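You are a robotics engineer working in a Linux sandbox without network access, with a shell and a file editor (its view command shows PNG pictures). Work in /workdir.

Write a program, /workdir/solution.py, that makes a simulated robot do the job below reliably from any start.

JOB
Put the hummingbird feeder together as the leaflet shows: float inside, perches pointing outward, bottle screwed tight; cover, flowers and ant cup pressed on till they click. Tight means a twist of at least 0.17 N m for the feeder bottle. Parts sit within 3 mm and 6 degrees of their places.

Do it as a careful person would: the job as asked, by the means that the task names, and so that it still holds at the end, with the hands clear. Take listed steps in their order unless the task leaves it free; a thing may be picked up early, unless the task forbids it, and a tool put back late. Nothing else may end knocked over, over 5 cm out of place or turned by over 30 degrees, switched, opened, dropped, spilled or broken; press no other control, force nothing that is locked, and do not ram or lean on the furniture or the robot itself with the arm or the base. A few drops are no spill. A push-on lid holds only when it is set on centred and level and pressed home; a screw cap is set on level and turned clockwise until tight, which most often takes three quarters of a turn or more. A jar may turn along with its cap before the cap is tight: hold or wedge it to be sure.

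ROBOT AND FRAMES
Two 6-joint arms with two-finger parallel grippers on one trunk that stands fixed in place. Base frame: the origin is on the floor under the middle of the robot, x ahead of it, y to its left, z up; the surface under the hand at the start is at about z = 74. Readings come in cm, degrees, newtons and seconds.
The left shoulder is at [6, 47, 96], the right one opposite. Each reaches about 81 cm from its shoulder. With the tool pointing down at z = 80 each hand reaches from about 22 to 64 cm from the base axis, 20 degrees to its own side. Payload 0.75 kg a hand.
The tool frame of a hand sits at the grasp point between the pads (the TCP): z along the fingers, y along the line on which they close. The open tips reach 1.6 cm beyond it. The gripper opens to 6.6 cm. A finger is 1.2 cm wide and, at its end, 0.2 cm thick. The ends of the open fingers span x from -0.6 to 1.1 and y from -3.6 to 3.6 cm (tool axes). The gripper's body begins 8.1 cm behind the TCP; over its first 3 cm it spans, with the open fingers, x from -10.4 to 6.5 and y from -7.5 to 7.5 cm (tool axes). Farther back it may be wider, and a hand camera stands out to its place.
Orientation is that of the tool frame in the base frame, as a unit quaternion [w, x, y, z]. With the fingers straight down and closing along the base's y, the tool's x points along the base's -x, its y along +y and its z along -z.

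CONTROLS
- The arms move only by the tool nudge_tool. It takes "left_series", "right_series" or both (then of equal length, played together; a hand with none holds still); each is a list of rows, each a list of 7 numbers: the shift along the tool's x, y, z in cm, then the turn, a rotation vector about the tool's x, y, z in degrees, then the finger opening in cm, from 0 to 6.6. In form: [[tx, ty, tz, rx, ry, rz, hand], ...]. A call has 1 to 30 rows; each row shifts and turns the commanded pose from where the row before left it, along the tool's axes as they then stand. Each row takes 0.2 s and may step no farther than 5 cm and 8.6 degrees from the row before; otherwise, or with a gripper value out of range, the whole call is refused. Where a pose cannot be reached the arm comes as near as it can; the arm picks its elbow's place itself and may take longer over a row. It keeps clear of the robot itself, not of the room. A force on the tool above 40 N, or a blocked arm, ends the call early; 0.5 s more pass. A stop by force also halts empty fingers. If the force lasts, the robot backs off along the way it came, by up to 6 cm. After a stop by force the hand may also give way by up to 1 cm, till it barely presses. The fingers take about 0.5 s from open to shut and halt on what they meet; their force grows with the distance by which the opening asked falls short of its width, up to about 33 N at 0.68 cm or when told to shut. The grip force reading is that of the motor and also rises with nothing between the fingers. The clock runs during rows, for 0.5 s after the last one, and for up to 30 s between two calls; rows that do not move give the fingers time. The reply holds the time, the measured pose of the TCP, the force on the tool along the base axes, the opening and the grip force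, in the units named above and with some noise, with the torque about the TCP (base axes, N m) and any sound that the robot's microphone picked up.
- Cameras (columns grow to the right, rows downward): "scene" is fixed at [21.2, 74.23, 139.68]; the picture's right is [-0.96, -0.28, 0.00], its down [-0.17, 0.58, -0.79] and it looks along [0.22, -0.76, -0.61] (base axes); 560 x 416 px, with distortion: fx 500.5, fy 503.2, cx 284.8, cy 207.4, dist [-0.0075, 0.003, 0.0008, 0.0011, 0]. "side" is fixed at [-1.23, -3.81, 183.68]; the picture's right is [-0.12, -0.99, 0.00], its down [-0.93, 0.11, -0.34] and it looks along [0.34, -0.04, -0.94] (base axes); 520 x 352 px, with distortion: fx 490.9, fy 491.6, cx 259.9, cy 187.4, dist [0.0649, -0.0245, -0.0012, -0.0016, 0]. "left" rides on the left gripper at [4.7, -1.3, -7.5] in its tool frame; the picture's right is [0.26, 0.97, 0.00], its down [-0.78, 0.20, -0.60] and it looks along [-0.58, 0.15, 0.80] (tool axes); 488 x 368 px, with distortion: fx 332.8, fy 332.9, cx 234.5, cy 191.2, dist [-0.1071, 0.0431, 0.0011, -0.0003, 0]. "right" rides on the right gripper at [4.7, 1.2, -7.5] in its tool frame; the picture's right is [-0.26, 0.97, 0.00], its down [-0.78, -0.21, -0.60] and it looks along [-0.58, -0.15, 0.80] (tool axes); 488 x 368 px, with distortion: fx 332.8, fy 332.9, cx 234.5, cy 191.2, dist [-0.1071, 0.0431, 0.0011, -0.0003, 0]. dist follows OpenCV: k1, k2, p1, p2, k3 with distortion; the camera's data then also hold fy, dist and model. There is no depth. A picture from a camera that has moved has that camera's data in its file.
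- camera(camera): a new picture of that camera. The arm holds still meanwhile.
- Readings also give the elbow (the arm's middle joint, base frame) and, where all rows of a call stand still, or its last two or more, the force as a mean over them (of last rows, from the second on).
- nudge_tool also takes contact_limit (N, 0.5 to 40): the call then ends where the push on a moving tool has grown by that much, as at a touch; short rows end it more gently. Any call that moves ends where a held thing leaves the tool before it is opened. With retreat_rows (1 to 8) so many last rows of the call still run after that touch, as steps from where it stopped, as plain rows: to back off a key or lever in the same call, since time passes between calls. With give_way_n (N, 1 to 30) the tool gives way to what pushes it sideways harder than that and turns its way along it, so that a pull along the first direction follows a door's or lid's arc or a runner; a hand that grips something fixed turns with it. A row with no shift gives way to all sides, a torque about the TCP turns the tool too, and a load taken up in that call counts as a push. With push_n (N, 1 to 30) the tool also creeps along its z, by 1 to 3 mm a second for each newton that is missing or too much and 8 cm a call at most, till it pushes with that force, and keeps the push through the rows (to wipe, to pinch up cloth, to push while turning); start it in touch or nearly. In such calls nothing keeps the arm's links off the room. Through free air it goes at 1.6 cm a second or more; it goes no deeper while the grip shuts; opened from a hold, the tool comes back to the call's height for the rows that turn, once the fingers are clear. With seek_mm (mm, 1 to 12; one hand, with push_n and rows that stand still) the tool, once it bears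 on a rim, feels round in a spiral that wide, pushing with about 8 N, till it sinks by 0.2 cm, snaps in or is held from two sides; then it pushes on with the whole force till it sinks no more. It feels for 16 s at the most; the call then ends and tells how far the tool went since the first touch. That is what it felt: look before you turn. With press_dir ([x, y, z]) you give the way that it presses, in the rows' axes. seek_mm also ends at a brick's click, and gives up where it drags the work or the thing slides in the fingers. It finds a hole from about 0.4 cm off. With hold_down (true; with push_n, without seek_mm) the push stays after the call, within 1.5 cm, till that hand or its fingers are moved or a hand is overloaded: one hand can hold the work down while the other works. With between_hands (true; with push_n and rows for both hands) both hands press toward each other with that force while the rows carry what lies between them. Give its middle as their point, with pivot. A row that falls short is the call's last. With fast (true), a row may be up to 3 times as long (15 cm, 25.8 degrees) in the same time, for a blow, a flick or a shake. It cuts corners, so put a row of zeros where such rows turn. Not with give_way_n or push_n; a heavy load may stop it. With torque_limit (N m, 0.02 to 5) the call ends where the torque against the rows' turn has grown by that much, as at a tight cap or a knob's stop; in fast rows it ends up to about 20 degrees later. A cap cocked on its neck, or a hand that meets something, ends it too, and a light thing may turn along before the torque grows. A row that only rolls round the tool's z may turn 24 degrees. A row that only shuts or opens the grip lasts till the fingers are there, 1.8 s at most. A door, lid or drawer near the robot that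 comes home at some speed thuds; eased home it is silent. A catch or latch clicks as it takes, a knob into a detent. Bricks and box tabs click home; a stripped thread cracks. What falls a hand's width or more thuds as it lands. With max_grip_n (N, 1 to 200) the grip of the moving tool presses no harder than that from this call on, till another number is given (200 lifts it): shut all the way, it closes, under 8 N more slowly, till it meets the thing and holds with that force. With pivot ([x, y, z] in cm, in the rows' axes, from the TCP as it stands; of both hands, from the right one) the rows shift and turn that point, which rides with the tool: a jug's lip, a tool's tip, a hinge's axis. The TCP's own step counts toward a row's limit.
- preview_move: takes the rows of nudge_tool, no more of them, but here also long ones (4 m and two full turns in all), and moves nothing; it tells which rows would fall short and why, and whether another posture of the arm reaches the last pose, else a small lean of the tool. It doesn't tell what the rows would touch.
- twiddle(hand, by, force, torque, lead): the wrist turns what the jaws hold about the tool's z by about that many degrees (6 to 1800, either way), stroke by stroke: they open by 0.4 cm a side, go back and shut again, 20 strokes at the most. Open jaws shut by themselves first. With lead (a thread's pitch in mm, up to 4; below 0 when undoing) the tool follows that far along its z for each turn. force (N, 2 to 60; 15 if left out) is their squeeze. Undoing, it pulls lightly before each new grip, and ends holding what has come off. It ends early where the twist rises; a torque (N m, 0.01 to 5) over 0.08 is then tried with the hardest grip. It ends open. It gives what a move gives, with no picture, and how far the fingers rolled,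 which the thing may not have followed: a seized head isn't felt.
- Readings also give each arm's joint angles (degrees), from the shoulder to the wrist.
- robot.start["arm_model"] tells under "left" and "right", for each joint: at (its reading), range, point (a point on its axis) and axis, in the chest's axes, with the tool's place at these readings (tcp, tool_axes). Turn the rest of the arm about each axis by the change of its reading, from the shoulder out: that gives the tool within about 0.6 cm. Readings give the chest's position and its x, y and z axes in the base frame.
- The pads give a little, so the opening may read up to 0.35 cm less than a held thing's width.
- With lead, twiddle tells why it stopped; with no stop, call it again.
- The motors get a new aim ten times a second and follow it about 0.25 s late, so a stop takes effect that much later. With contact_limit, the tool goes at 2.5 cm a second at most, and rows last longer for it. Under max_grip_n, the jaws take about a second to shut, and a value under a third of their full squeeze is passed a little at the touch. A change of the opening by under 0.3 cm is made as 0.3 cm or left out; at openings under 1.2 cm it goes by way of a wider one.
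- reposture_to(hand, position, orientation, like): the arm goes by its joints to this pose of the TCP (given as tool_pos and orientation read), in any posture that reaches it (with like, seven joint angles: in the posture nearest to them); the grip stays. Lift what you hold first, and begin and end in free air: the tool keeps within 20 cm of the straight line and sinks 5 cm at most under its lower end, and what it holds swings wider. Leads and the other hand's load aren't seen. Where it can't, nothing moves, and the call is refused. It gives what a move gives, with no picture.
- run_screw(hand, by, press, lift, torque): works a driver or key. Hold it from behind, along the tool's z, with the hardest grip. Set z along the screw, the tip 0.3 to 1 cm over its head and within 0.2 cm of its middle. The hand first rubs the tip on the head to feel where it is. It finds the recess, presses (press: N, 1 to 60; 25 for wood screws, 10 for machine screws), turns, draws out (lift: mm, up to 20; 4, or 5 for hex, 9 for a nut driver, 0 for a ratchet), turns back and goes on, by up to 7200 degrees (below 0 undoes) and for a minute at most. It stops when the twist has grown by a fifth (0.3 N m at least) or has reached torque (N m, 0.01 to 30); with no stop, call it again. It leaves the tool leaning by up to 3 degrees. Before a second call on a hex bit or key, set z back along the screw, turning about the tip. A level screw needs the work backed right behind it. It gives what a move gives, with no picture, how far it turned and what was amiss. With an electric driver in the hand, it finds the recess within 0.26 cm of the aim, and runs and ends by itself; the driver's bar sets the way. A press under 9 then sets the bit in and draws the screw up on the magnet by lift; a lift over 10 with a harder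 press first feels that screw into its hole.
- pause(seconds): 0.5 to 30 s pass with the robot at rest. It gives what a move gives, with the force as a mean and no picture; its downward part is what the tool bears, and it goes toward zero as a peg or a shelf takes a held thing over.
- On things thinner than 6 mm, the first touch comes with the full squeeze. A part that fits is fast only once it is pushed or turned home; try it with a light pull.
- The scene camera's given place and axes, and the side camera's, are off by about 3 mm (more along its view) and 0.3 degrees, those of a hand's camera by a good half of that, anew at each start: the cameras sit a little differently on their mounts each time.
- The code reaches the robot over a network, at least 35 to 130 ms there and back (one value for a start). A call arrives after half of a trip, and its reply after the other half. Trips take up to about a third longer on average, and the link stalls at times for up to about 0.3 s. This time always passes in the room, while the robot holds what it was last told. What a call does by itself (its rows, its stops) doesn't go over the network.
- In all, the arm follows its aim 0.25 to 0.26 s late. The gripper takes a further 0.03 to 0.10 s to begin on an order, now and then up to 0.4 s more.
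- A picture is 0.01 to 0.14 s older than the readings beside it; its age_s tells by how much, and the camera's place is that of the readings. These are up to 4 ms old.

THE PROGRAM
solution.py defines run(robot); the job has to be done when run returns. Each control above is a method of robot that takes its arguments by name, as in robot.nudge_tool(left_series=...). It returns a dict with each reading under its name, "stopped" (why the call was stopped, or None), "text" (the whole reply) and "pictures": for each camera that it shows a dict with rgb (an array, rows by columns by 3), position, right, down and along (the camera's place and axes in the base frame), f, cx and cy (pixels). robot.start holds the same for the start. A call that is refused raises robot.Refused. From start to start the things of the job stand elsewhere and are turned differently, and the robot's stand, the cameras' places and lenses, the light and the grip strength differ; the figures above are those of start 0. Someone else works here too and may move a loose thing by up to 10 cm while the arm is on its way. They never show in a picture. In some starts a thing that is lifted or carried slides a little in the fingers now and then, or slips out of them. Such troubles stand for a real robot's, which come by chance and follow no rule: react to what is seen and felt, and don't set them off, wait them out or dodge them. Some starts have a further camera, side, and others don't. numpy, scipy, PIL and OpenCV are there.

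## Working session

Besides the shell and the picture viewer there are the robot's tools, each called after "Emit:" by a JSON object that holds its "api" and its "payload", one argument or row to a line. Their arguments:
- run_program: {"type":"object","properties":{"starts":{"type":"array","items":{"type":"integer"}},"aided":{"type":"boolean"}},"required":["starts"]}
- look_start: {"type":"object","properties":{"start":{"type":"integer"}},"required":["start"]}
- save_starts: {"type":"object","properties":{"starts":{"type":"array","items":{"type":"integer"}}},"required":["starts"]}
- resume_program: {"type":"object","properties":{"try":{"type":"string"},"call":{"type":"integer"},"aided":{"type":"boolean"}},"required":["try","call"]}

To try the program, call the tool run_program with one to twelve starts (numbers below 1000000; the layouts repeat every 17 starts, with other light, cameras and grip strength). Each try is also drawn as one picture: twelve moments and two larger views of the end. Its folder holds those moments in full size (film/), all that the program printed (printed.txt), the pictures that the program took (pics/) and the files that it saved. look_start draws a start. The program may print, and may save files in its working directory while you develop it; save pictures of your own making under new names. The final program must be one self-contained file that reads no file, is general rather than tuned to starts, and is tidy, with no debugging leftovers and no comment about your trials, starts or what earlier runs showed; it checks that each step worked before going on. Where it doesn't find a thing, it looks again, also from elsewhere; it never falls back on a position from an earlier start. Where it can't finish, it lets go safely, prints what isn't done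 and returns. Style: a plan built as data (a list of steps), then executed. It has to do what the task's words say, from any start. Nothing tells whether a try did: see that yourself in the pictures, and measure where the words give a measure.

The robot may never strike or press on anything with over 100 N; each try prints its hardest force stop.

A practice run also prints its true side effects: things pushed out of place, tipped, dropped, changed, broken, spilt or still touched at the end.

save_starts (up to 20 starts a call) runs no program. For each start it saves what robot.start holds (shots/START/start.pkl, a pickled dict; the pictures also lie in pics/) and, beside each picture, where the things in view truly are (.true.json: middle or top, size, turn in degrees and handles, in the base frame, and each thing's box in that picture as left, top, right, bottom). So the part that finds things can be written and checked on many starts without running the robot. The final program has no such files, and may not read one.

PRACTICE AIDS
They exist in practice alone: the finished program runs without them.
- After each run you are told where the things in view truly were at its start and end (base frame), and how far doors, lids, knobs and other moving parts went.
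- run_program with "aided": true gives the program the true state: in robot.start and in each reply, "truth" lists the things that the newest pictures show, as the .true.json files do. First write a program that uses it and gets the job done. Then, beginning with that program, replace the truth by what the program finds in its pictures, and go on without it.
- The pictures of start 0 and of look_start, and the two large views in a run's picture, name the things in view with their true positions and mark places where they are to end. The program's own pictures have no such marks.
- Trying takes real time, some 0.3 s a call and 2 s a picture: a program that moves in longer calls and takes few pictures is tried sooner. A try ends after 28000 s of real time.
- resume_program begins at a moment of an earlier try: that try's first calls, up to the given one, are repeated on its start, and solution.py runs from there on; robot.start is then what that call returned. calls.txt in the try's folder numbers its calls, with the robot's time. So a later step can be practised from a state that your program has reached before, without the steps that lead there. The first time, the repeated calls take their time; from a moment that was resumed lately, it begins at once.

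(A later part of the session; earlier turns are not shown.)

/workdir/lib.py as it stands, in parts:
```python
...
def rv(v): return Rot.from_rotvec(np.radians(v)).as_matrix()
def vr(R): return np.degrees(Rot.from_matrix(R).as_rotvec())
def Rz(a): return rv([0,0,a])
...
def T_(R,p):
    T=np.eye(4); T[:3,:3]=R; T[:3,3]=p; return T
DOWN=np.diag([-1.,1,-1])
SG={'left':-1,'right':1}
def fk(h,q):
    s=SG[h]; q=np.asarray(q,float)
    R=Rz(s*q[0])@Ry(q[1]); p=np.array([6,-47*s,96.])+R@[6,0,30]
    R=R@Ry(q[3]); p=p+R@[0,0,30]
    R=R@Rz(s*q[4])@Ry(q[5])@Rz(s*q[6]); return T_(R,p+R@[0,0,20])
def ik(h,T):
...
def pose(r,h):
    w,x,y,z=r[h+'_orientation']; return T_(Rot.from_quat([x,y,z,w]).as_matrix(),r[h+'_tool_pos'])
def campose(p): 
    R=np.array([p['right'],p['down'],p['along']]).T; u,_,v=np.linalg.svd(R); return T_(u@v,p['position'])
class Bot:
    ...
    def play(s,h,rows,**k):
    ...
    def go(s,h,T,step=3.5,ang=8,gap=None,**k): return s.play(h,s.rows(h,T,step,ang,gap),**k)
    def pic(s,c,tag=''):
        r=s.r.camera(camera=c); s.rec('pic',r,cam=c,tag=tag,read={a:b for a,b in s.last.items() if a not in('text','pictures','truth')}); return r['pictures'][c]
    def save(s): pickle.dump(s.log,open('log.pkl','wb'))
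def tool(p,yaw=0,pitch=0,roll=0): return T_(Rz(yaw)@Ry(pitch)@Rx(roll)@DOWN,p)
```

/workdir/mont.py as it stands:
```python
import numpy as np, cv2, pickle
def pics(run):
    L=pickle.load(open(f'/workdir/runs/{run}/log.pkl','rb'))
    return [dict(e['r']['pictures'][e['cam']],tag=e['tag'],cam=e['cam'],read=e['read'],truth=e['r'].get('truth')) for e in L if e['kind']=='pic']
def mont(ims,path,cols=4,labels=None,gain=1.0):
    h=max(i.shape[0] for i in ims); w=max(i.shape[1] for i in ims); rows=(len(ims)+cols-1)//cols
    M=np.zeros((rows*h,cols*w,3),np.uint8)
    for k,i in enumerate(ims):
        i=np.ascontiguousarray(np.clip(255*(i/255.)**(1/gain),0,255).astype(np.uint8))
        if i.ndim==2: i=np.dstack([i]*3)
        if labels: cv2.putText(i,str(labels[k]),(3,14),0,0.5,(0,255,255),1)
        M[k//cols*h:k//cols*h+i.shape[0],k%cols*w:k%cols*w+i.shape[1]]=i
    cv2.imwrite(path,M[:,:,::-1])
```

View /workdir/view/a.png

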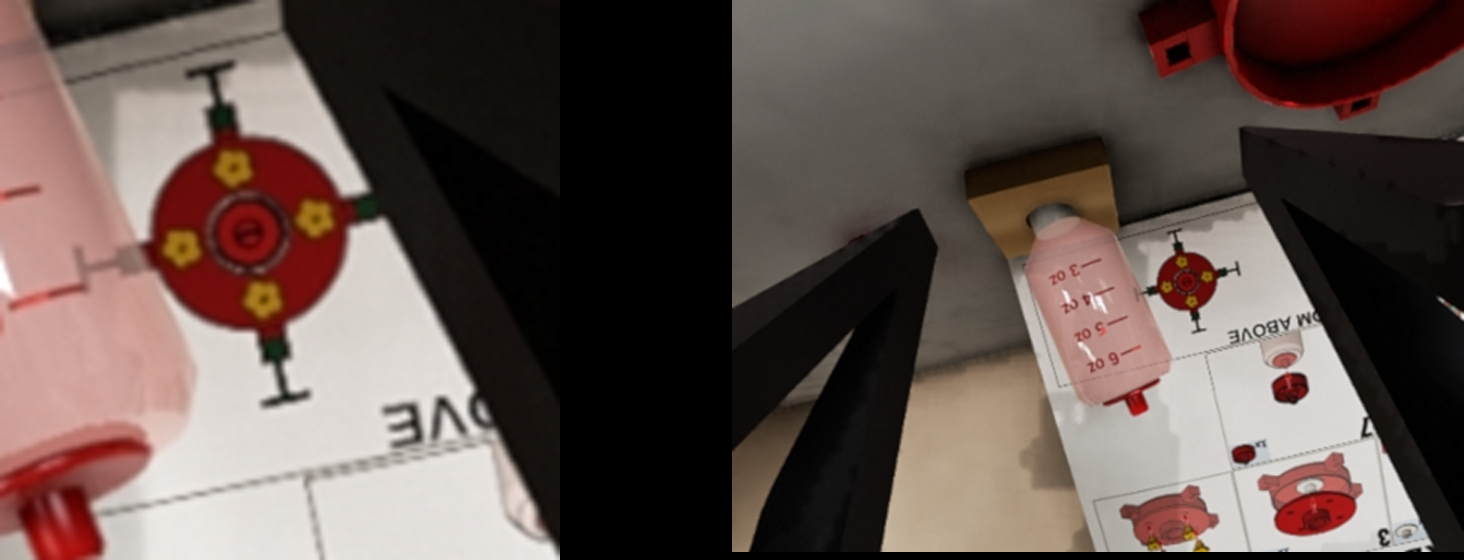

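```bash
cd /workdir
cat > vis.py <<'E'
import numpy as np, cv2
from lib import *
def ring(r,z,n=40,c=(0,0)):
    a=np.arange(n)*2*np.pi/n
    return np.c_[c[0]+r*np.cos(a),c[1]+r*np.sin(a),np.full(n,z)]
def lathe(*rz,n=40,c=(0,0)): return np.vstack([ring(r,z,n,c) for r,z in rz])
def box(x0,x1,y0,y1,z0,z1): return np.array([[x,y,z] for x in(x0,x1) for y in (y0,y1) for z in (z0,z1)],float)
def square(x,y,h,z): return np.array([[x-h,y-h,z],[x+h,y-h,z],[x+h,y+h,z],[x-h,y+h,z]],float)
def app(T,P): return P@T[:3,:3].T+T[:3,3]
def proj(p,X):
    z=np.maximum(X[:,2],0.5); x=X[:,0]/z; y=X[:,1]/z; r2=np.minimum(x*x+y*y,1.5); k1,k2,p1,p2,_=p['dist']
    d=1+k1*r2+k2*r2*r2
    return np.c_[p['f']*(x*d+2*p1*x*y+p2*(r2+2*x*x))+p['cx'],p['fy']*(y*d+p1*(r2+2*y*y)+2*p2*x*y)+p['cy']]
def chans(p):
    if 'ch' in p: return p['ch']
    I=cv2.GaussianBlur(p['rgb'].astype(np.float32),(0,0),0.7)
    s=I.sum(2); m=(s>150)&(s<600)&((I.max(2)-I.min(2))<0.22*I.max(2))
    g=np.median(I[m]/s[m][:,None]*3,axis=0); I=I/g
    R,G,B=I[...,0],I[...,1],I[...,2]; V=I.max(2)+12
    ch={'red':R-G*0.6-B*0.4,'green':G-(R+B)/2,'yellow':(R+G)/2-B,'lum':I.mean(2),'tan':R-B}
    ch['pink']=ch['red']
    gate={'red':((R-G)/V>0.3)&((G-B)/V<0.15),'green':((G-R)/V>0.15)&((G-B)/V>0.08),'yellow':((G-B)/V>0.36)&(R>G)&(G>0.55*R),
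      'tan':((R-B)/V>0.2)&((G-B)/V>0.1)&(R>G)&((G-B)/V<0.42),'pink':((R-G)/V>0.08)&((G-B)/V<0.06)}
    p['ch']=(ch,{k:v.astype(np.float32) for k,v in gate.items()}); p['I']=I; return p['ch']
def inside(H,q,m=0):
    e=np.roll(H,-1,0)-H; n=np.c_[e[:,1],-e[:,0]]; n/=np.linalg.norm(n,axis=1)[:,None]+1e-9
    return (q@n.T-(H*n).sum(1)).max(1)<m
def outline(solids,T,p,step=3):
    """returns (solid idx, i, j, t), normals"""
    hulls=[];out=[]
    for k,V in enumerate(solids):
        X=app(T,V); u=(X[:,:2]/np.maximum(X[:,2:],.5)*p['f']).astype(np.float32)
        h=cv2.convexHull(u,returnPoints=False).ravel(); H=u[h].astype(float); hulls.append(H)
        L=np.linalg.norm(np.roll(H,-1,0)-H,axis=1); c=np.r_[0,np.cumsum(L)]
        s=np.arange(step/2,c[-1],step); e=np.searchsorted(c,s,'right')-1
        out.append(np.c_[np.full(len(s),k),h[e],np.roll(h,-1)[e],(s-c[e])/L[e]])
    res=[]
    for k,o in enumerate(out):
        X=app(T,pts(solids,o)); u=X[:,:2]/np.maximum(X[:,2:],.5)*p['f']; keep=np.ones(len(o),bool)
        for j,H in enumerate(hulls):
            if j!=k and len(H)>2: keep&=~inside(H,u,1.5 if j<k else -0.01)
        res.append(o[keep])
    return np.vstack(res)
def pts(solids,o,dt=0):
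    off=np.r_[0,np.cumsum([len(s) for s in solids])]; V=np.vstack(solids); b=off[o[:,0].astype(int)]
    t=o[:,3:4]+dt; return V[b+o[:,1].astype(int)]*(1-t)+V[b+o[:,2].astype(int)]*t
def normals(solids,o,T,p):
    u=proj(p,app(T,pts(solids,o))); d=proj(p,app(T,pts(solids,o,0.05)))-u; n=np.c_[d[:,1],-d[:,0]]
    return u,n/(np.linalg.norm(n,axis=1)[:,None]+1e-12)
def samp(A,u): return cv2.remap(A,u[...,0].astype(np.float32),u[...,1].astype(np.float32),cv2.INTER_LINEAR,borderMode=cv2.BORDER_REPLICATE)
def search(p,kind,u,n,R):
    ch,gate=chans(p); s=np.arange(-R-3,R+3.01,0.5); U=u[:,None]+n[:,None]*s[None,:,None]
    A=samp(ch['lum' if kind in('dark','white') else kind],U)
    g=(A[:,4:-8]-A[:,8:-4])
    if kind=='dark': g=-g; g=g*(A[:,2:-10]<0.6*A[:,10:-2])
    elif kind!='white':
        G=samp(gate[kind],U); g=g*np.maximum(G[:,2:-10],G[:,4:-8])*(1-np.minimum(G[:,10:-2],G[:,12:]))
    sc=g*np.exp(-0.5*(s[6:-6]/R)**2); k=np.clip(sc.argmax(1),1,g.shape[1]-2); i=np.arange(len(u))
    g0=np.abs(A[:,5:-7]-A[:,7:-5]); a,b,c=g0[i,k-1],g0[i,k],g0[i,k+1]
    d=s[6:-6][k]+0.5*np.clip(0.5*(a-c)/np.minimum(a-2*b+c,-1e-6),-1.5,1.5)
    h,w=p['rgb'].shape[:2]; v=u+n*d[:,None]
    ok=(g[i,k]>3)&(v[:,0]>3)&(v[:,0]<w-4)&(v[:,1]>3)&(v[:,1]<h-4)
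    if kind not in('dark',) and 'fm' in p: ok&=samp(p['fm'],v[:,None])[:,0]<0.01
    return v,ok
def draw(p,groups,T,k=2,crop=True):
    im=cv2.resize((255*(p['rgb']/255.)**0.7).astype(np.uint8),None,fx=k,fy=k,interpolation=cv2.INTER_CUBIC); al=[]
    for kind,S in groups:
        u,n=normals(S,outline(S,T,p,2),T,p); al.append(u)
        for x,y in (u+0.5)*k-0.5:
            if 0<=y<im.shape[0]-1 and 0<=x<im.shape[1]-1: im[int(round(y)),int(round(x))]=(0,255,255)
    if crop:
        u=np.vstack(al); a=np.maximum((u.min(0)-8)*k,0).astype(int); b=((u.max(0)+8)*k).astype(int); im=im[a[1]:b[1],a[0]:b[0]]
    return im
E
cat > geo.py <<'E'
from vis import *; from mont import *
from scipy.optimize import least_squares
def m_base(g):
    S=[lathe((g['r0'],0),(g['r'],g['h']),n=64)]+[box(5.5,g['L'],-g['w'],g['w'],g['l0'],g['l1'])@Rz(a).T for a in(0,90,180,270)]
    return [('red',S),('dark',[square(g['s'],0,g['sh'],g['l1'])@Rz(a).T for a in(0,90,180,270)])]
def m_cover(g):
    S=[lathe((g['r'],g['z0']),(g['r'],g['z1']),n=64),lathe((g['rn'],0.5),(g['rn'],3.0))]
    return [('red',S),('dark',[ring(g['hr'],g['z1'],24,(g['hR'],0))@Rz(a).T for a in(0,90,180,270)]+[ring(g['ri'],3.0)])]
def m_perch(g):
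    h=g['h']; p=g['p']; X=np.array([[0,0,1],[0,1,0],[-1,0,0.]]); Y=np.array([[1,0,0],[0,0,1],[0,-1,0.]])
    return [('green',[box(-g['hx'],g['hx'],-h,h,-g['hz'],g['hz']),box(-p,p,-p,p,-g['pl'],0),lathe((g['r'],0),(g['r'],g['L']),n=12)@X.T+[0,0,g['zr']],lathe((g['r'],-g['T']),(g['r'],g['T']),n=12)@Y.T+[g['L'],0,g['zr']]])]
def m_cup(g): return [('red',[lathe((g['r0'],0),(g['r'],g['h']))])]
def m_float(g): return [('white',[lathe((g['r'],g['z']),(g['r'],g['z']+.01)),lathe((g['rt'],1.79),(g['rt'],1.8))]),('dark',[ring(g['ri'],1.8,24)])]
def m_flower(g):
    return [('yellow',[lathe((g['rb'],g['z1']),(g['rb'],2.4),n=24),lathe((g['rs']-.05,0),(g['rs'],.1),(g['rs'],1.2),n=16)]+[lathe((g['pr'],g['z2']),(g['pr'],2.5),n=20,c=(g['pR'],0))@Rz(72*k).T for k in range(5)])]
def bundle(model,g,free,P,T0,sig=(1.5,6),iters=(14,10,6,4,3,2,2),gs=0.3):
    """per-view object pose in camera; returns g, poses"""
    g=dict(g); Ts=[t.copy() for t in T0]; g0=dict(g)
    def upd(T,x): return T_(rv(x[3:])@T[:3,:3],T[:3,3]+x[:3])
    for it,R in enumerate(iters):
        M=model(g); obs=[]; fr=free if it>=2 else []
        for p,T in zip(P,Ts):
            o=[]
            for kind,S in M:
                oo=outline(S,T,p,2); u,n=normals(S,oo,T,p); v,ok=search(p,kind,u,n,R); o.append((oo[ok],v[ok],n[ok]))
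            obs.append(o)
        def res(x):
            gg=dict(g); gg.update({k:g[k]+x[i] for i,k in enumerate(fr)}); M=model(gg); r=[np.array([(gg[k]-g0[k])/gs for k in fr])]
            for j,(p,T,o) in enumerate(zip(P,Ts,obs)):
                TT=upd(T,x[len(fr)+6*j:len(fr)+6*j+6])
                r.append(np.r_[(TT[:3,3]-T0[j][:3,3])/sig[0],vr(TT[:3,:3]@T0[j][:3,:3].T)/sig[1]])
                for (kind,S),(oo,v,n) in zip(M,o): r.append(((proj(p,app(TT,pts(S,oo)))-v)*n).sum(1))
            return np.concatenate(r)
        s=least_squares(res,np.zeros(len(fr)+6*len(P)),loss='cauchy',f_scale=max(R/4,.5),max_nfev=8)
        g.update({k:g[k]+s.x[i] for i,k in enumerate(fr)}); Ts=[upd(T,s.x[len(fr)+6*j:len(fr)+6*j+6]) for j,T in enumerate(Ts)]
    print('n',len(s.fun),'med',np.median(np.abs(s.fun)).round(3),{k:round(float(v),3) for k,v in g.items()})
    return g,Ts
def centre(p,model,g,T,kind):
    m=chans(p)[1][kind]; n,l,st,c=cv2.connectedComponentsWithStats(m.astype(np.uint8))
    S=model(g)[0][1]; u,_=normals(S,outline(S,T,p),T,p); uc=u.mean(0)
    k=min([k for k in range(1,n) if st[k,4]>300],key=lambda k:np.linalg.norm(c[k]-uc)); d=(c[k]-uc)/p['f']
    return T_(rv(np.degrees([-d[1],d[0],0])),[0,0,0])@T
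E
cat > g1.py <<'E'
from geo import *
np.set_printoptions(precision=2,suppress=True,linewidth=200)
P=pics('003_start0'); ims=[]
def do(model,g,free,I,W,kind,k=1.3):
    Q=[P[i] for i in I]; T0=[centre(p,model,g,np.linalg.inv(campose(p))@W,kind) for p in Q]
    g,Ts=bundle(model,g,free,Q,T0)
    for p,T in zip(Q,Ts):
        C=W@np.linalg.inv(T); C0=campose(p); h=p['cam']; Tt=C@np.linalg.inv(C0)@pose(p['read'],h)
        print('  dTCP',Tt[:3,3]-pose(p['read'],h)[:3,3],'dR',vr(C[:3,:3]@C0[:3,:3].T),'q',np.array(p['read'][h+'_joint angles']))
    for p,T in list(zip(Q,Ts))[::2]: ims.append(draw(p,model(g),T,2))
do(m_base,dict(r0=6,r=6,h=2.6,L=8.4,w=.9,l0=0.0,l1=2.4,s=7.5,sh=.4),['r0','r','w','l0','l1','s','sh'],range(17,23),T_(Rz(-83),[45.8,-6.9,74]),'red')
do(m_cover,dict(r=6.2,z0=.3,z1=.8,rn=1.8,hr=.35,hR=4.3,ri=1.2),['z0','z1','rn','hr','hR','ri'],range(31,36),T_(Rz(104),[41.9,23.2,74]),'red')
mont(ims,'view/a.png',3)
E
time python3 g1.py
```

```text
n 2770 med 0.251 {'r0': 5.958, 'r': 5.978, 'h': 2.6, 'L': 8.4, 'w': 0.889, 'l0': 0.034, 'l1': 1.806, 's': 7.52, 'sh': 0.446}
  dTCP [-0.07  0.9   0.09] dR [-0.32 -3.31 -3.6 ] q [47.8 33.3  0.  82.7 -0.8 63.9  3.3]
  dTCP [-0.08  0.89  0.12] dR [-0.18 -3.6  -3.9 ] q [52.9 41.7  0.  67.7 -0.6 70.6 52.9]
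  dTCP [-0.1   0.78  0.03] dR [-0.83 -3.01 -3.58] q [ 40.6  36.3   0.   79.2  -0.5  65.3 -49. ]
  dTCP [-0.55  1.23  0.25] dR [ 1.5  -1.03 -2.25] q [ 48.1  24.5   0.  110.5  -2.9  26.1   5.4]
  dTCP [-0.54  1.27  0.22] dR [ 1.44 -1.19 -2.31] q [ 46.9  32.    0.  101.8  -2.2  26.4   3.4]
  dTCP [-0.02  0.7  -0.11] dR [-1.59 -4.71 -4.46] q [47.7 45.7  0.  52.6  0.1 96.5  2.9]
n 2241 med 0.2 {'r': 6.2, 'z0': 0.668, 'z1': 1.089, 'rn': 1.8, 'hr': 0.414, 'hR': 4.298, 'ri': 1.405}
  dTCP [ 0.01  0.63 -0.03] dR [ 1.5   3.22 -2.95] q [ 41.4  23.4   0.  101.8   0.4  61.6  40.9]
  dTCP [-0.01  0.67 -0.05] dR [ 1.37  3.18 -2.88] q [ 34.9  23.2   0.  105.8  -0.4  56.5 -10.1]
  dTCP [ 0.09 -0.51 -0.42] dR [-0.2   2.59 -4.01] q [ 29.4   9.1   0.  141.1  45.9  10.1 -60.5]
  dTCP [-0.02  0.6   0.49] dR [ 0.94  3.79 -2.31] q [37.5 37.4  0.  73.1 -3.2 99.7 -7.3]
  dTCP [ 0.1   0.56 -0.05] dR [ 1.58  3.15 -2.87] q [42.5 33.5  0.  85.9  0.5 67.5 92.1]
real	0m7.186s
user	0m12.370s
sys	0m0.313s
```

View /workdir/view/a.png

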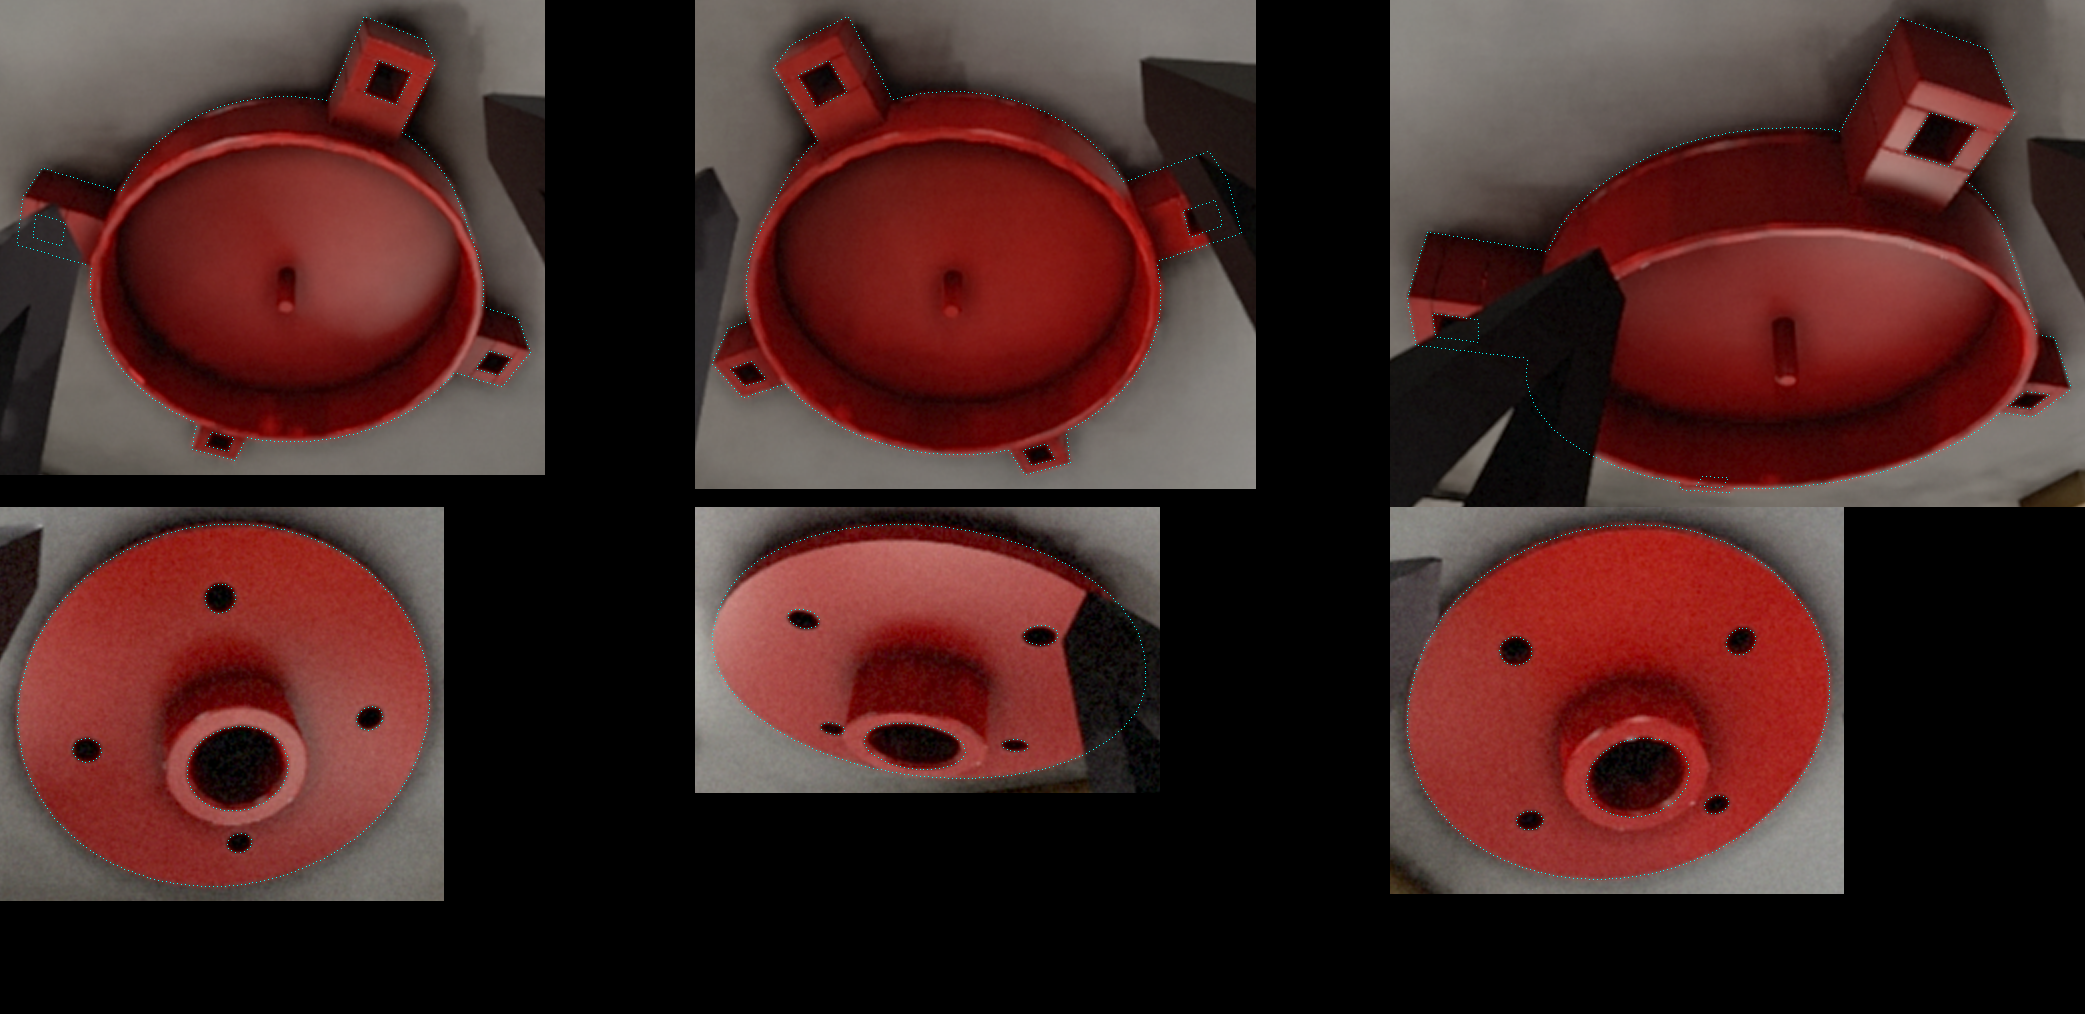

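```bash
cd /workdir && cat >> geo.py <<'E'
def m_bottle(g):
    return [('pink',[lathe((g['rs'],g['z0']),(g['r']-.25,g['z1']-.5),(g['r'],g['z1']),(g['r'],g['z2']),(g['r']-.2,g['z2']+.4),(g['rd'],g['zd']),n=40)]),
      ('red',[lathe((g['rd'],g['zd']),(g['rd'],g['zd']+.2)),lathe((g['rp'],12),(g['rp'],12.6),(g['rp']-.1,12.7),n=20)])]
E
cat > g1.py <<'E'
from geo import *
np.set_printoptions(precision=2,suppress=True,linewidth=200)
P=pics('003_start0'); ims=[]
def do(model,g,free,I,W,kind,k=2,**kw):
    Q=[P[i] for i in I]; T0=[np.linalg.inv(campose(p))@T_(rv(ERR[p['cam']]).T,W[:3,3]*0+pose(p['read'],p['cam'])[:3,3])@T_(np.eye(3),-pose(p['read'],p['cam'])[:3,3]-DT[p['cam']])@W for p in Q]
    if kind: T0=[centre(p,model,g,T,kind) for p,T in zip(Q,T0)]
    g,Ts=bundle(model,g,free,Q,T0,**kw)
    for p,T in list(zip(Q,Ts))[:3]: ims.append(draw(p,model(g),T,k))
    for p,T,t0 in zip(Q,Ts,T0): print('   ',T[:3,3]-t0[:3,3],vr(T[:3,:3]@t0[:3,:3].T))
ERR={'right':[0,-3.3,-3.6],'left':[1.5,3.2,-2.9]}; DT={'right':np.array([-.1,.8,0]),'left':np.array([0,.6,0])}
W=T_(Rz(-101)@Ry(38),[31.2,-39,74.5])@T_(np.eye(3),[-1.4,0,.85])
do(m_perch,dict(h=.7,hx=.7,hz=.7,p=.42,pl=2.4,r=.17,L=3.33,zr=-.3,T=1.5),['h','hx','hz','p','pl','r','L','zr'],range(0,4),W,'green',sig=(.4,5))
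do(m_cup,dict(r0=2.3,r=2.3,h=2),['r0','h'],range(9,13),T_(np.eye(3),[56.1,-32.6,74]),'red',sig=(.4,2))
do(m_float,dict(r=2.05,z=.4,rt=.7,ri=.3),['z','rt','ri','r'],range(23,27),T_(np.eye(3),[41.9,9.2,74]),None,sig=(.4,2),iters=(20,14,10,6,4,3,2,2))
W=T_(Rz(-109)@Ry(112),[32,14.7,74.8])
best=None
for yaw in range(0,360,30):
  W=T_(Rz(yaw)@Ry(68),[32,14.7,74.8])@T_(np.eye(3),[0,0,-1.25]); p=P[28]; g=dict(rb=.65,z1=1,rs=.38,pr=.5,pR=.8,z2=2.15)
  T=centre(p,m_flower,g,np.linalg.inv(campose(p))@W,'yellow'); S=m_flower(g)[0][1]; u,n=normals(S,outline(S,T,p),T,p); v,ok=search(p,'yellow',u,n,10); e=np.minimum(np.linalg.norm(v-u,axis=1)+10*~ok,6).mean()
  if best is None or e<best[0]: best=(e,W,yaw)
print(best[2])
do(m_flower,g,list(g),range(27,31),best[1],'yellow',sig=(.4,25))
do(m_bottle,dict(rs=1.4,z0=2.2,r=2.6,z1=3.8,z2=10.8,rd=1.6,zd=11.5,rp=.45),['z0','z1','z2','rd','zd','rp'],[13,14,15,16],T_(np.eye(3),[54.4,-22.3,74]),None,1,sig=(.6,3),iters=(20,14,10,6,4,3,2,2))
mont(ims,'view/a.png',6)
E
time python3 g1.py
```

```text
n 579 med 0.236 {'h': 0.67, 'hx': 0.656, 'hz': 0.764, 'p': 0.373, 'pl': 2.322, 'r': 0.196, 'L': 3.354, 'zr': 0.314, 'T': 1.5}
    [-0.21 -0.29  0.12] [-0.25 -3.71  1.93]
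    [-0.11 -0.27  0.03] [-1.08 -0.58  2.42]
    [ 0.04 -0.25  0.08] [0.45 1.51 1.9 ]
    [ 0.14 -0.2   0.48] [-2.58  0.63 -0.4 ]
n 564 med 0.227 {'r0': 2.283, 'r': 2.3, 'h': 1.865}
    [-0.01  0.17 -0.28] [0.34 0.43 0.86]
    [ 0.02  0.2  -0.24] [0.36 0.23 0.16]
    [0.01 0.16 0.33] [-3.25 -0.19  1.03]
    [-0.    0.02 -0.52] [-0.27  1.41  0.31]
n 662 med 0.211 {'r': 2.104, 'z': 0.316, 'rt': 0.725, 'ri': 0.407}
    [-0.14 -0.09 -0.11] [ 0.57 -0.25 -0.09]
    [-0.25  0.11  0.  ] [-0.35 -0.83 -0.06]
    [-0.4   0.46 -0.49] [ 0.05 -3.04 -0.42]
    [-0.22  0.1   0.38] [-0.38  0.77  0.1 ]
0
n 439 med 0.304 {'rb': 0.724, 'z1': 0.925, 'rs': 0.405, 'pr': 0.587, 'pR': -0.732, 'z2': 2.145}
    [0.25 0.04 0.28] [ 0.86 -4.13  9.38]
    [ 0.32 -0.19  0.06] [-0.89 -5.18  9.92]
    [ 0.18 -0.04 -0.56] [ 2.94 -8.75  3.8 ]
    [ 0.31 -0.3   1.24] [-2.55  7.05 10.22]
n 583 med 0.389 {'rs': 1.4, 'z0': 2.004, 'r': 2.6, 'z1': 3.784, 'z2': 10.824, 'rd': 1.544, 'zd': 11.476, 'rp': 0.463}
    [2.2  0.14 0.96] [ 7.39 -1.1  -1.02]
    [ 0.22 -0.5   0.09] [-0.5  -0.86 -0.7 ]
    [-0.06  0.64  1.39] [ 3.12 -8.99 -9.55]
    [-1.38  1.34  1.9 ] [  6.08  -0.35 -15.71]
real	0m7.713s
user	0m12.249s
sys	0m0.292s
```

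View /workdir/view/a.png

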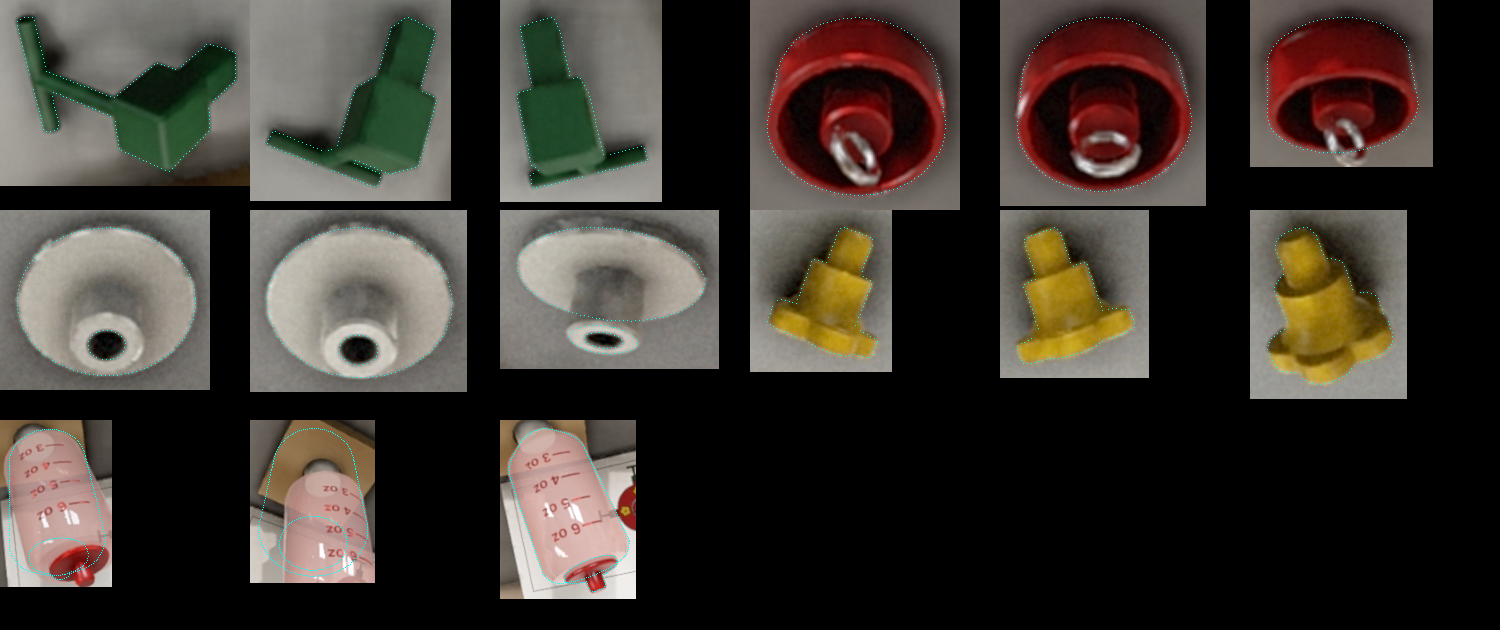

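```bash
cd /workdir
cat >> lib.py <<'E'
CAM={'left':T_(np.array([[0.256,-0.776,-0.5765],[0.9666,0.205,0.1525],[0,-0.5965,0.8026]]),[4.7,-1.25,-7.57]),
     'right':T_(np.array([[-0.256,-0.776,-0.5765],[0.9666,-0.205,-0.1525],[0,-0.5965,0.8026]]),[4.7,1.25,-7.57])}
GP=np.array([[x,y,1.6] for x in(-.6,1.1) for y in(-3.6,3.6)]+[[x,y,z] for x in(-10.4,6.5) for y in(-7.5,7.5) for z in(-8.1,-11.1)]+[[-14,y,z] for y in(-3,3) for z in(-9,-18)])
def qok(q): return q is not None and -100<q[1]<68 and 22<q[3]<170 and abs(q[4])<165 and 12<q[5]<122 and abs(q[6])<168
def jgo(b,h,T,gap=None,step=4,ang=8):
    q0=ik(h,b.cmd[h]); q1=ik(h,T); g=b.gap[h] if gap is None else gap
    for n in range(1,200):
        Ts=[fk(h,q0+(q1-q0)*i/n) for i in range(n+1)]; Ts[0]=b.cmd[h]
        D=[np.linalg.inv(a)@c for a,c in zip(Ts,Ts[1:])]
        rows=[list(d[:3,3])+list(vr(d[:3,:3]))+[g] for d in D]
        if all(np.linalg.norm(r[:3])<step and np.linalg.norm(r[3:6])<ang for r in rows) and np.abs(q1-q0).max()/n<12: break
    return b.play(h,rows)
E
cat > solution.py <<'E'
import sys; sys.path.insert(0,'/workdir')
from lib import *
def run(robot):
    b=Bot(robot); rng=np.random.default_rng(1)
    tr={t['name']:t for t in robot.start['truth']}
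    base=np.array(tr['feeder base']['centre']); cover=np.array(tr['feeder cover']['centre']); bot=np.array(tr['feeder bottle']['centre'])
    X=tr['flower block']['centre'][0]+7
    def clear(T):
        G=GP@T[:3,:3].T+T[:3,3]
        return G[:,2].min()>81.5 and (G[:,0]-0.55*(G[:,2]-76)).max()<X and G[:,0].min()>12
    def pathok(h,T):
        q0=ik(h,b.cmd[h]); q1=ik(h,T)
        return all(clear(fk(h,q0+(q1-q0)*t)) for t in np.linspace(0.1,1,10))
    def shot(h,P,tag,D=(17,30),tilt=35):
        for k in range(3000):
            a=rng.uniform(0,6.3); t=rng.uniform(0,tilt)
            T=T_(rv([t*np.cos(a),t*np.sin(a),0])@Rz(rng.uniform(-180,180))@DOWN,[0,0,0]); C=T@CAM[h]
            T[:3,3]=P-C[:3,3]-(C[:3,2]-0.1*C[:3,1])*rng.uniform(*D)
            q=ik(h,T)
            if qok(q) and abs(q[6]-ik(h,b.cmd[h])[6])<100 and C[2,2]<-0.55 and clear(T) and pathok(h,T):
                jgo(b,h,T); b.pic(h,tag); return
        print('none',tag)
    park={'left':tool([28,55,100]),'right':tool([28,-55,100])}
    jgo(b,'left',park['left']); jgo(b,'right',park['right'])
    b.pic('scene','park')
    for h in ('right','left'):
        for g in (6.6,5,3.5,2.4,1.4,0,6.6):
            b.go(h,b.cmd[h],gap=g); b.play(h,[[0,0,0,0,0,0,g]]); b.pic(h,'finger')
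        jgo(b,h,tool([32,-15*SG[h],95]))
        for i in range(26): shot(h,base,'base')
        if h=='left':
            for i in range(14): shot(h,cover,'cover')
        else:
            for i in range(6): shot(h,bot,'bottle',(17,22))
        b.pic('scene','hand'); b.pic('side','hand')
        T=b.cmd[h].copy(); T[2,3]+=6; b.go(h,T)
        jgo(b,h,park[h])
    b.save()
E
```

```text
(no output)
```

Emit:
{"api": "run_program", "payload": {
  "starts": [13,2],
  "aided": true
}}

```text
start 13: the program ran to its end; ended at 200 s after 199 calls; force stops 0; side effects: none; picture: runs/004_start13/film.png
truly, at the start (base frame, cm): feeder base middle [29.9, 0.7, 75.3], turned 114.0 degrees; feeder float middle [45.3, 10.7, 74.9], turned -96.0 degrees; feeder perch middle [40.7, -38.8, 74.5], turned 24.0 degrees; feeder perch middle [22.5, -24.1, 74.5], turned -88.0 degrees; feeder perch middle [23.0, -36.9, 74.5], turned 3.0 degrees; feeder perch middle [43.7, -30.2, 74.5], turned 171.0 degrees; feeder cover middle [32.9, 24.1, 75.5], turned 172.0 degrees; feeder flower middle [27.1, 45.8, 75.2], turned -110.0 degrees; feeder flower middle [21.9, 21.3, 75.2], turned 124.0 degrees; feeder flower middle [41.2, 41.8, 75.2], turned 88.0 degrees; feeder flower middle [46.1, 5.0, 75.2], turned 46.0 degrees; feeder bottle middle [46.4, -4.7, 76.6], turned -152.0 degrees; ant cup middle [62.2, -26.1, 75.9], turned 89.0 degrees; flower block middle [43.5, 29.0, 74.8], turned -90.0 degrees; bottle block middle [42.5, -16.0, 74.9], turned -90.0 degrees; perch block middle [28.5, -23.0, 74.9], turned -90.0 degrees
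truly, at the end (base frame, cm): feeder base middle [29.9, 0.7, 75.3], turned 114.0 degrees; feeder float middle [45.3, 10.7, 74.9], turned -96.0 degrees; feeder perch middle [40.7, -38.8, 74.5], turned 24.0 degrees; feeder perch middle [22.5, -24.1, 74.5], turned -88.0 degrees; feeder perch middle [23.0, -36.9, 74.5], turned 3.0 degrees; feeder perch middle [43.7, -30.2, 74.5], turned 171.0 degrees; feeder cover middle [32.9, 24.1, 75.5], turned 172.0 degrees; feeder flower middle [27.1, 45.8, 75.2], turned -110.0 degrees; feeder flower middle [21.9, 21.3, 75.2], turned 124.0 degrees; feeder flower middle [41.2, 41.8, 75.2], turned 88.0 degrees; feeder flower middle [46.1, 5.0, 75.2], turned 46.0 degrees; feeder bottle middle [46.4, -4.7, 76.6], turned -152.0 degrees; ant cup middle [62.2, -26.1, 75.9], turned 89.0 degrees; flower block middle [43.5, 29.0, 74.8], turned -90.0 degrees; perch block middle [28.5, -23.0, 74.9], turned -90.0 degrees

start 2: the program crashed; ended at 0 s after 1 calls; force stops 0; side effects: none; picture: runs/004_start2/film.png
truly, at the start (base frame, cm): feeder base middle [37.4, 5.3, 75.3], turned -41.0 degrees; feeder float middle [26.9, 22.0, 74.9], turned 103.0 degrees; feeder perch middle [40.2, -13.2, 74.5], turned 153.0 degrees; feeder perch middle [26.5, -42.9, 74.5], turned -131.0 degrees; feeder perch middle [25.3, -23.2, 74.5], turned -164.0 degrees; feeder perch middle [25.5, -16.7, 74.5], turned -143.0 degrees; feeder cover middle [35.4, 36.1, 75.5], turned 20.0 degrees; feeder flower middle [59.1, 37.5, 75.2], turned -178.0 degrees; feeder flower middle [57.1, 33.1, 75.2], turned 2.0 degrees; feeder flower middle [37.0, 49.0, 75.2], turned -70.0 degrees; feeder flower middle [37.4, 22.8, 75.2], turned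 157.0 degrees; feeder bottle middle [56.5, -25.8, 76.6], turned 93.0 degrees; ant cup middle [42.2, -25.0, 75.9], turned -108.0 degrees; bottle block middle [47.5, -16.0, 74.9], turned -90.0 degrees; perch block middle [33.5, -23.0, 74.9], turned -90.0 degrees; flower block middle [48.5, 29.0, 74.8], turned -90.0 degrees
truly, at the end (base frame, cm): feeder base middle [37.4, 5.3, 75.3], turned -41.0 degrees; feeder float middle [26.9, 22.0, 74.9], turned 103.0 degrees; feeder perch middle [40.2, -13.2, 74.5], turned 153.0 degrees; feeder perch middle [26.5, -42.9, 74.5], turned -131.0 degrees; feeder perch middle [25.3, -23.2, 74.5], turned -164.0 degrees; feeder perch middle [25.5, -16.7, 74.5], turned -143.0 degrees; feeder cover middle [35.4, 36.1, 75.5], turned 20.0 degrees; feeder flower middle [59.1, 37.5, 75.2], turned -178.0 degrees; feeder flower middle [57.1, 33.1, 75.2], turned 2.0 degrees; feeder flower middle [37.0, 49.0, 75.2], turned -70.0 degrees; feeder flower middle [37.4, 22.8, 75.2], turned 157.0 degrees; feeder bottle middle [56.5, -25.8, 76.6], turned 93.0 degrees; ant cup middle [42.2, -25.0, 75.9], turned -108.0 degrees; bottle block middle [47.5, -16.0, 74.9], turned -90.0 degrees; perch block middle [33.5, -23.0, 74.9], turned -90.0 degrees; flower block middle [48.5, 29.0, 74.8], turned -90.0 degrees
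Traceback (most recent call last):
  File "solution.py", line 24, in run
    jgo(b,'left',park['left']); jgo(b,'right',park['right'])
    ~~~^^^^^^^^^^^^^^^^^^^^^^^
  File "/workdir/lib.py", line 66, in jgo
    return b.play(h,rows)
           ~~~~~~^^^^^^^^
  File "/workdir/lib.py", line 44, in play
    r=s.r.nudge_tool(**{h+'_series':part},**k); s.last=r
Refused: 6.61 is not a number from 0 to 6.6
```

```bash
ls -la --time-style=full-iso /workdir/runs/*/log.pkl /workdir/runs/*/solution.py
```

```text
-rw-r--r-- 1 agent agent     1250 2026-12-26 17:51:21.378942387 +0000 /workdir/runs/002_start0/solution.py
-rw-r--r-- 1 agent agent 21852533 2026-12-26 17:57:30.758986487 +0000 /workdir/runs/003_start0/log.pkl
-rw-r--r-- 1 agent agent     2180 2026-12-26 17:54:47.027751538 +0000 /workdir/runs/003_start0/solution.py
-rw-r--r-- 1 agent agent 50281097 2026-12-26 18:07:47.935012519 +0000 /workdir/runs/004_start13/log.pkl
-rw-r--r-- 1 agent agent     1812 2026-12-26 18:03:35.718594687 +0000 /workdir/runs/004_start13/solution.py
-rw-r--r-- 1 agent agent     1812 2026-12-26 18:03:36.878149236 +0000 /workdir/runs/004_start2/solution.py
```

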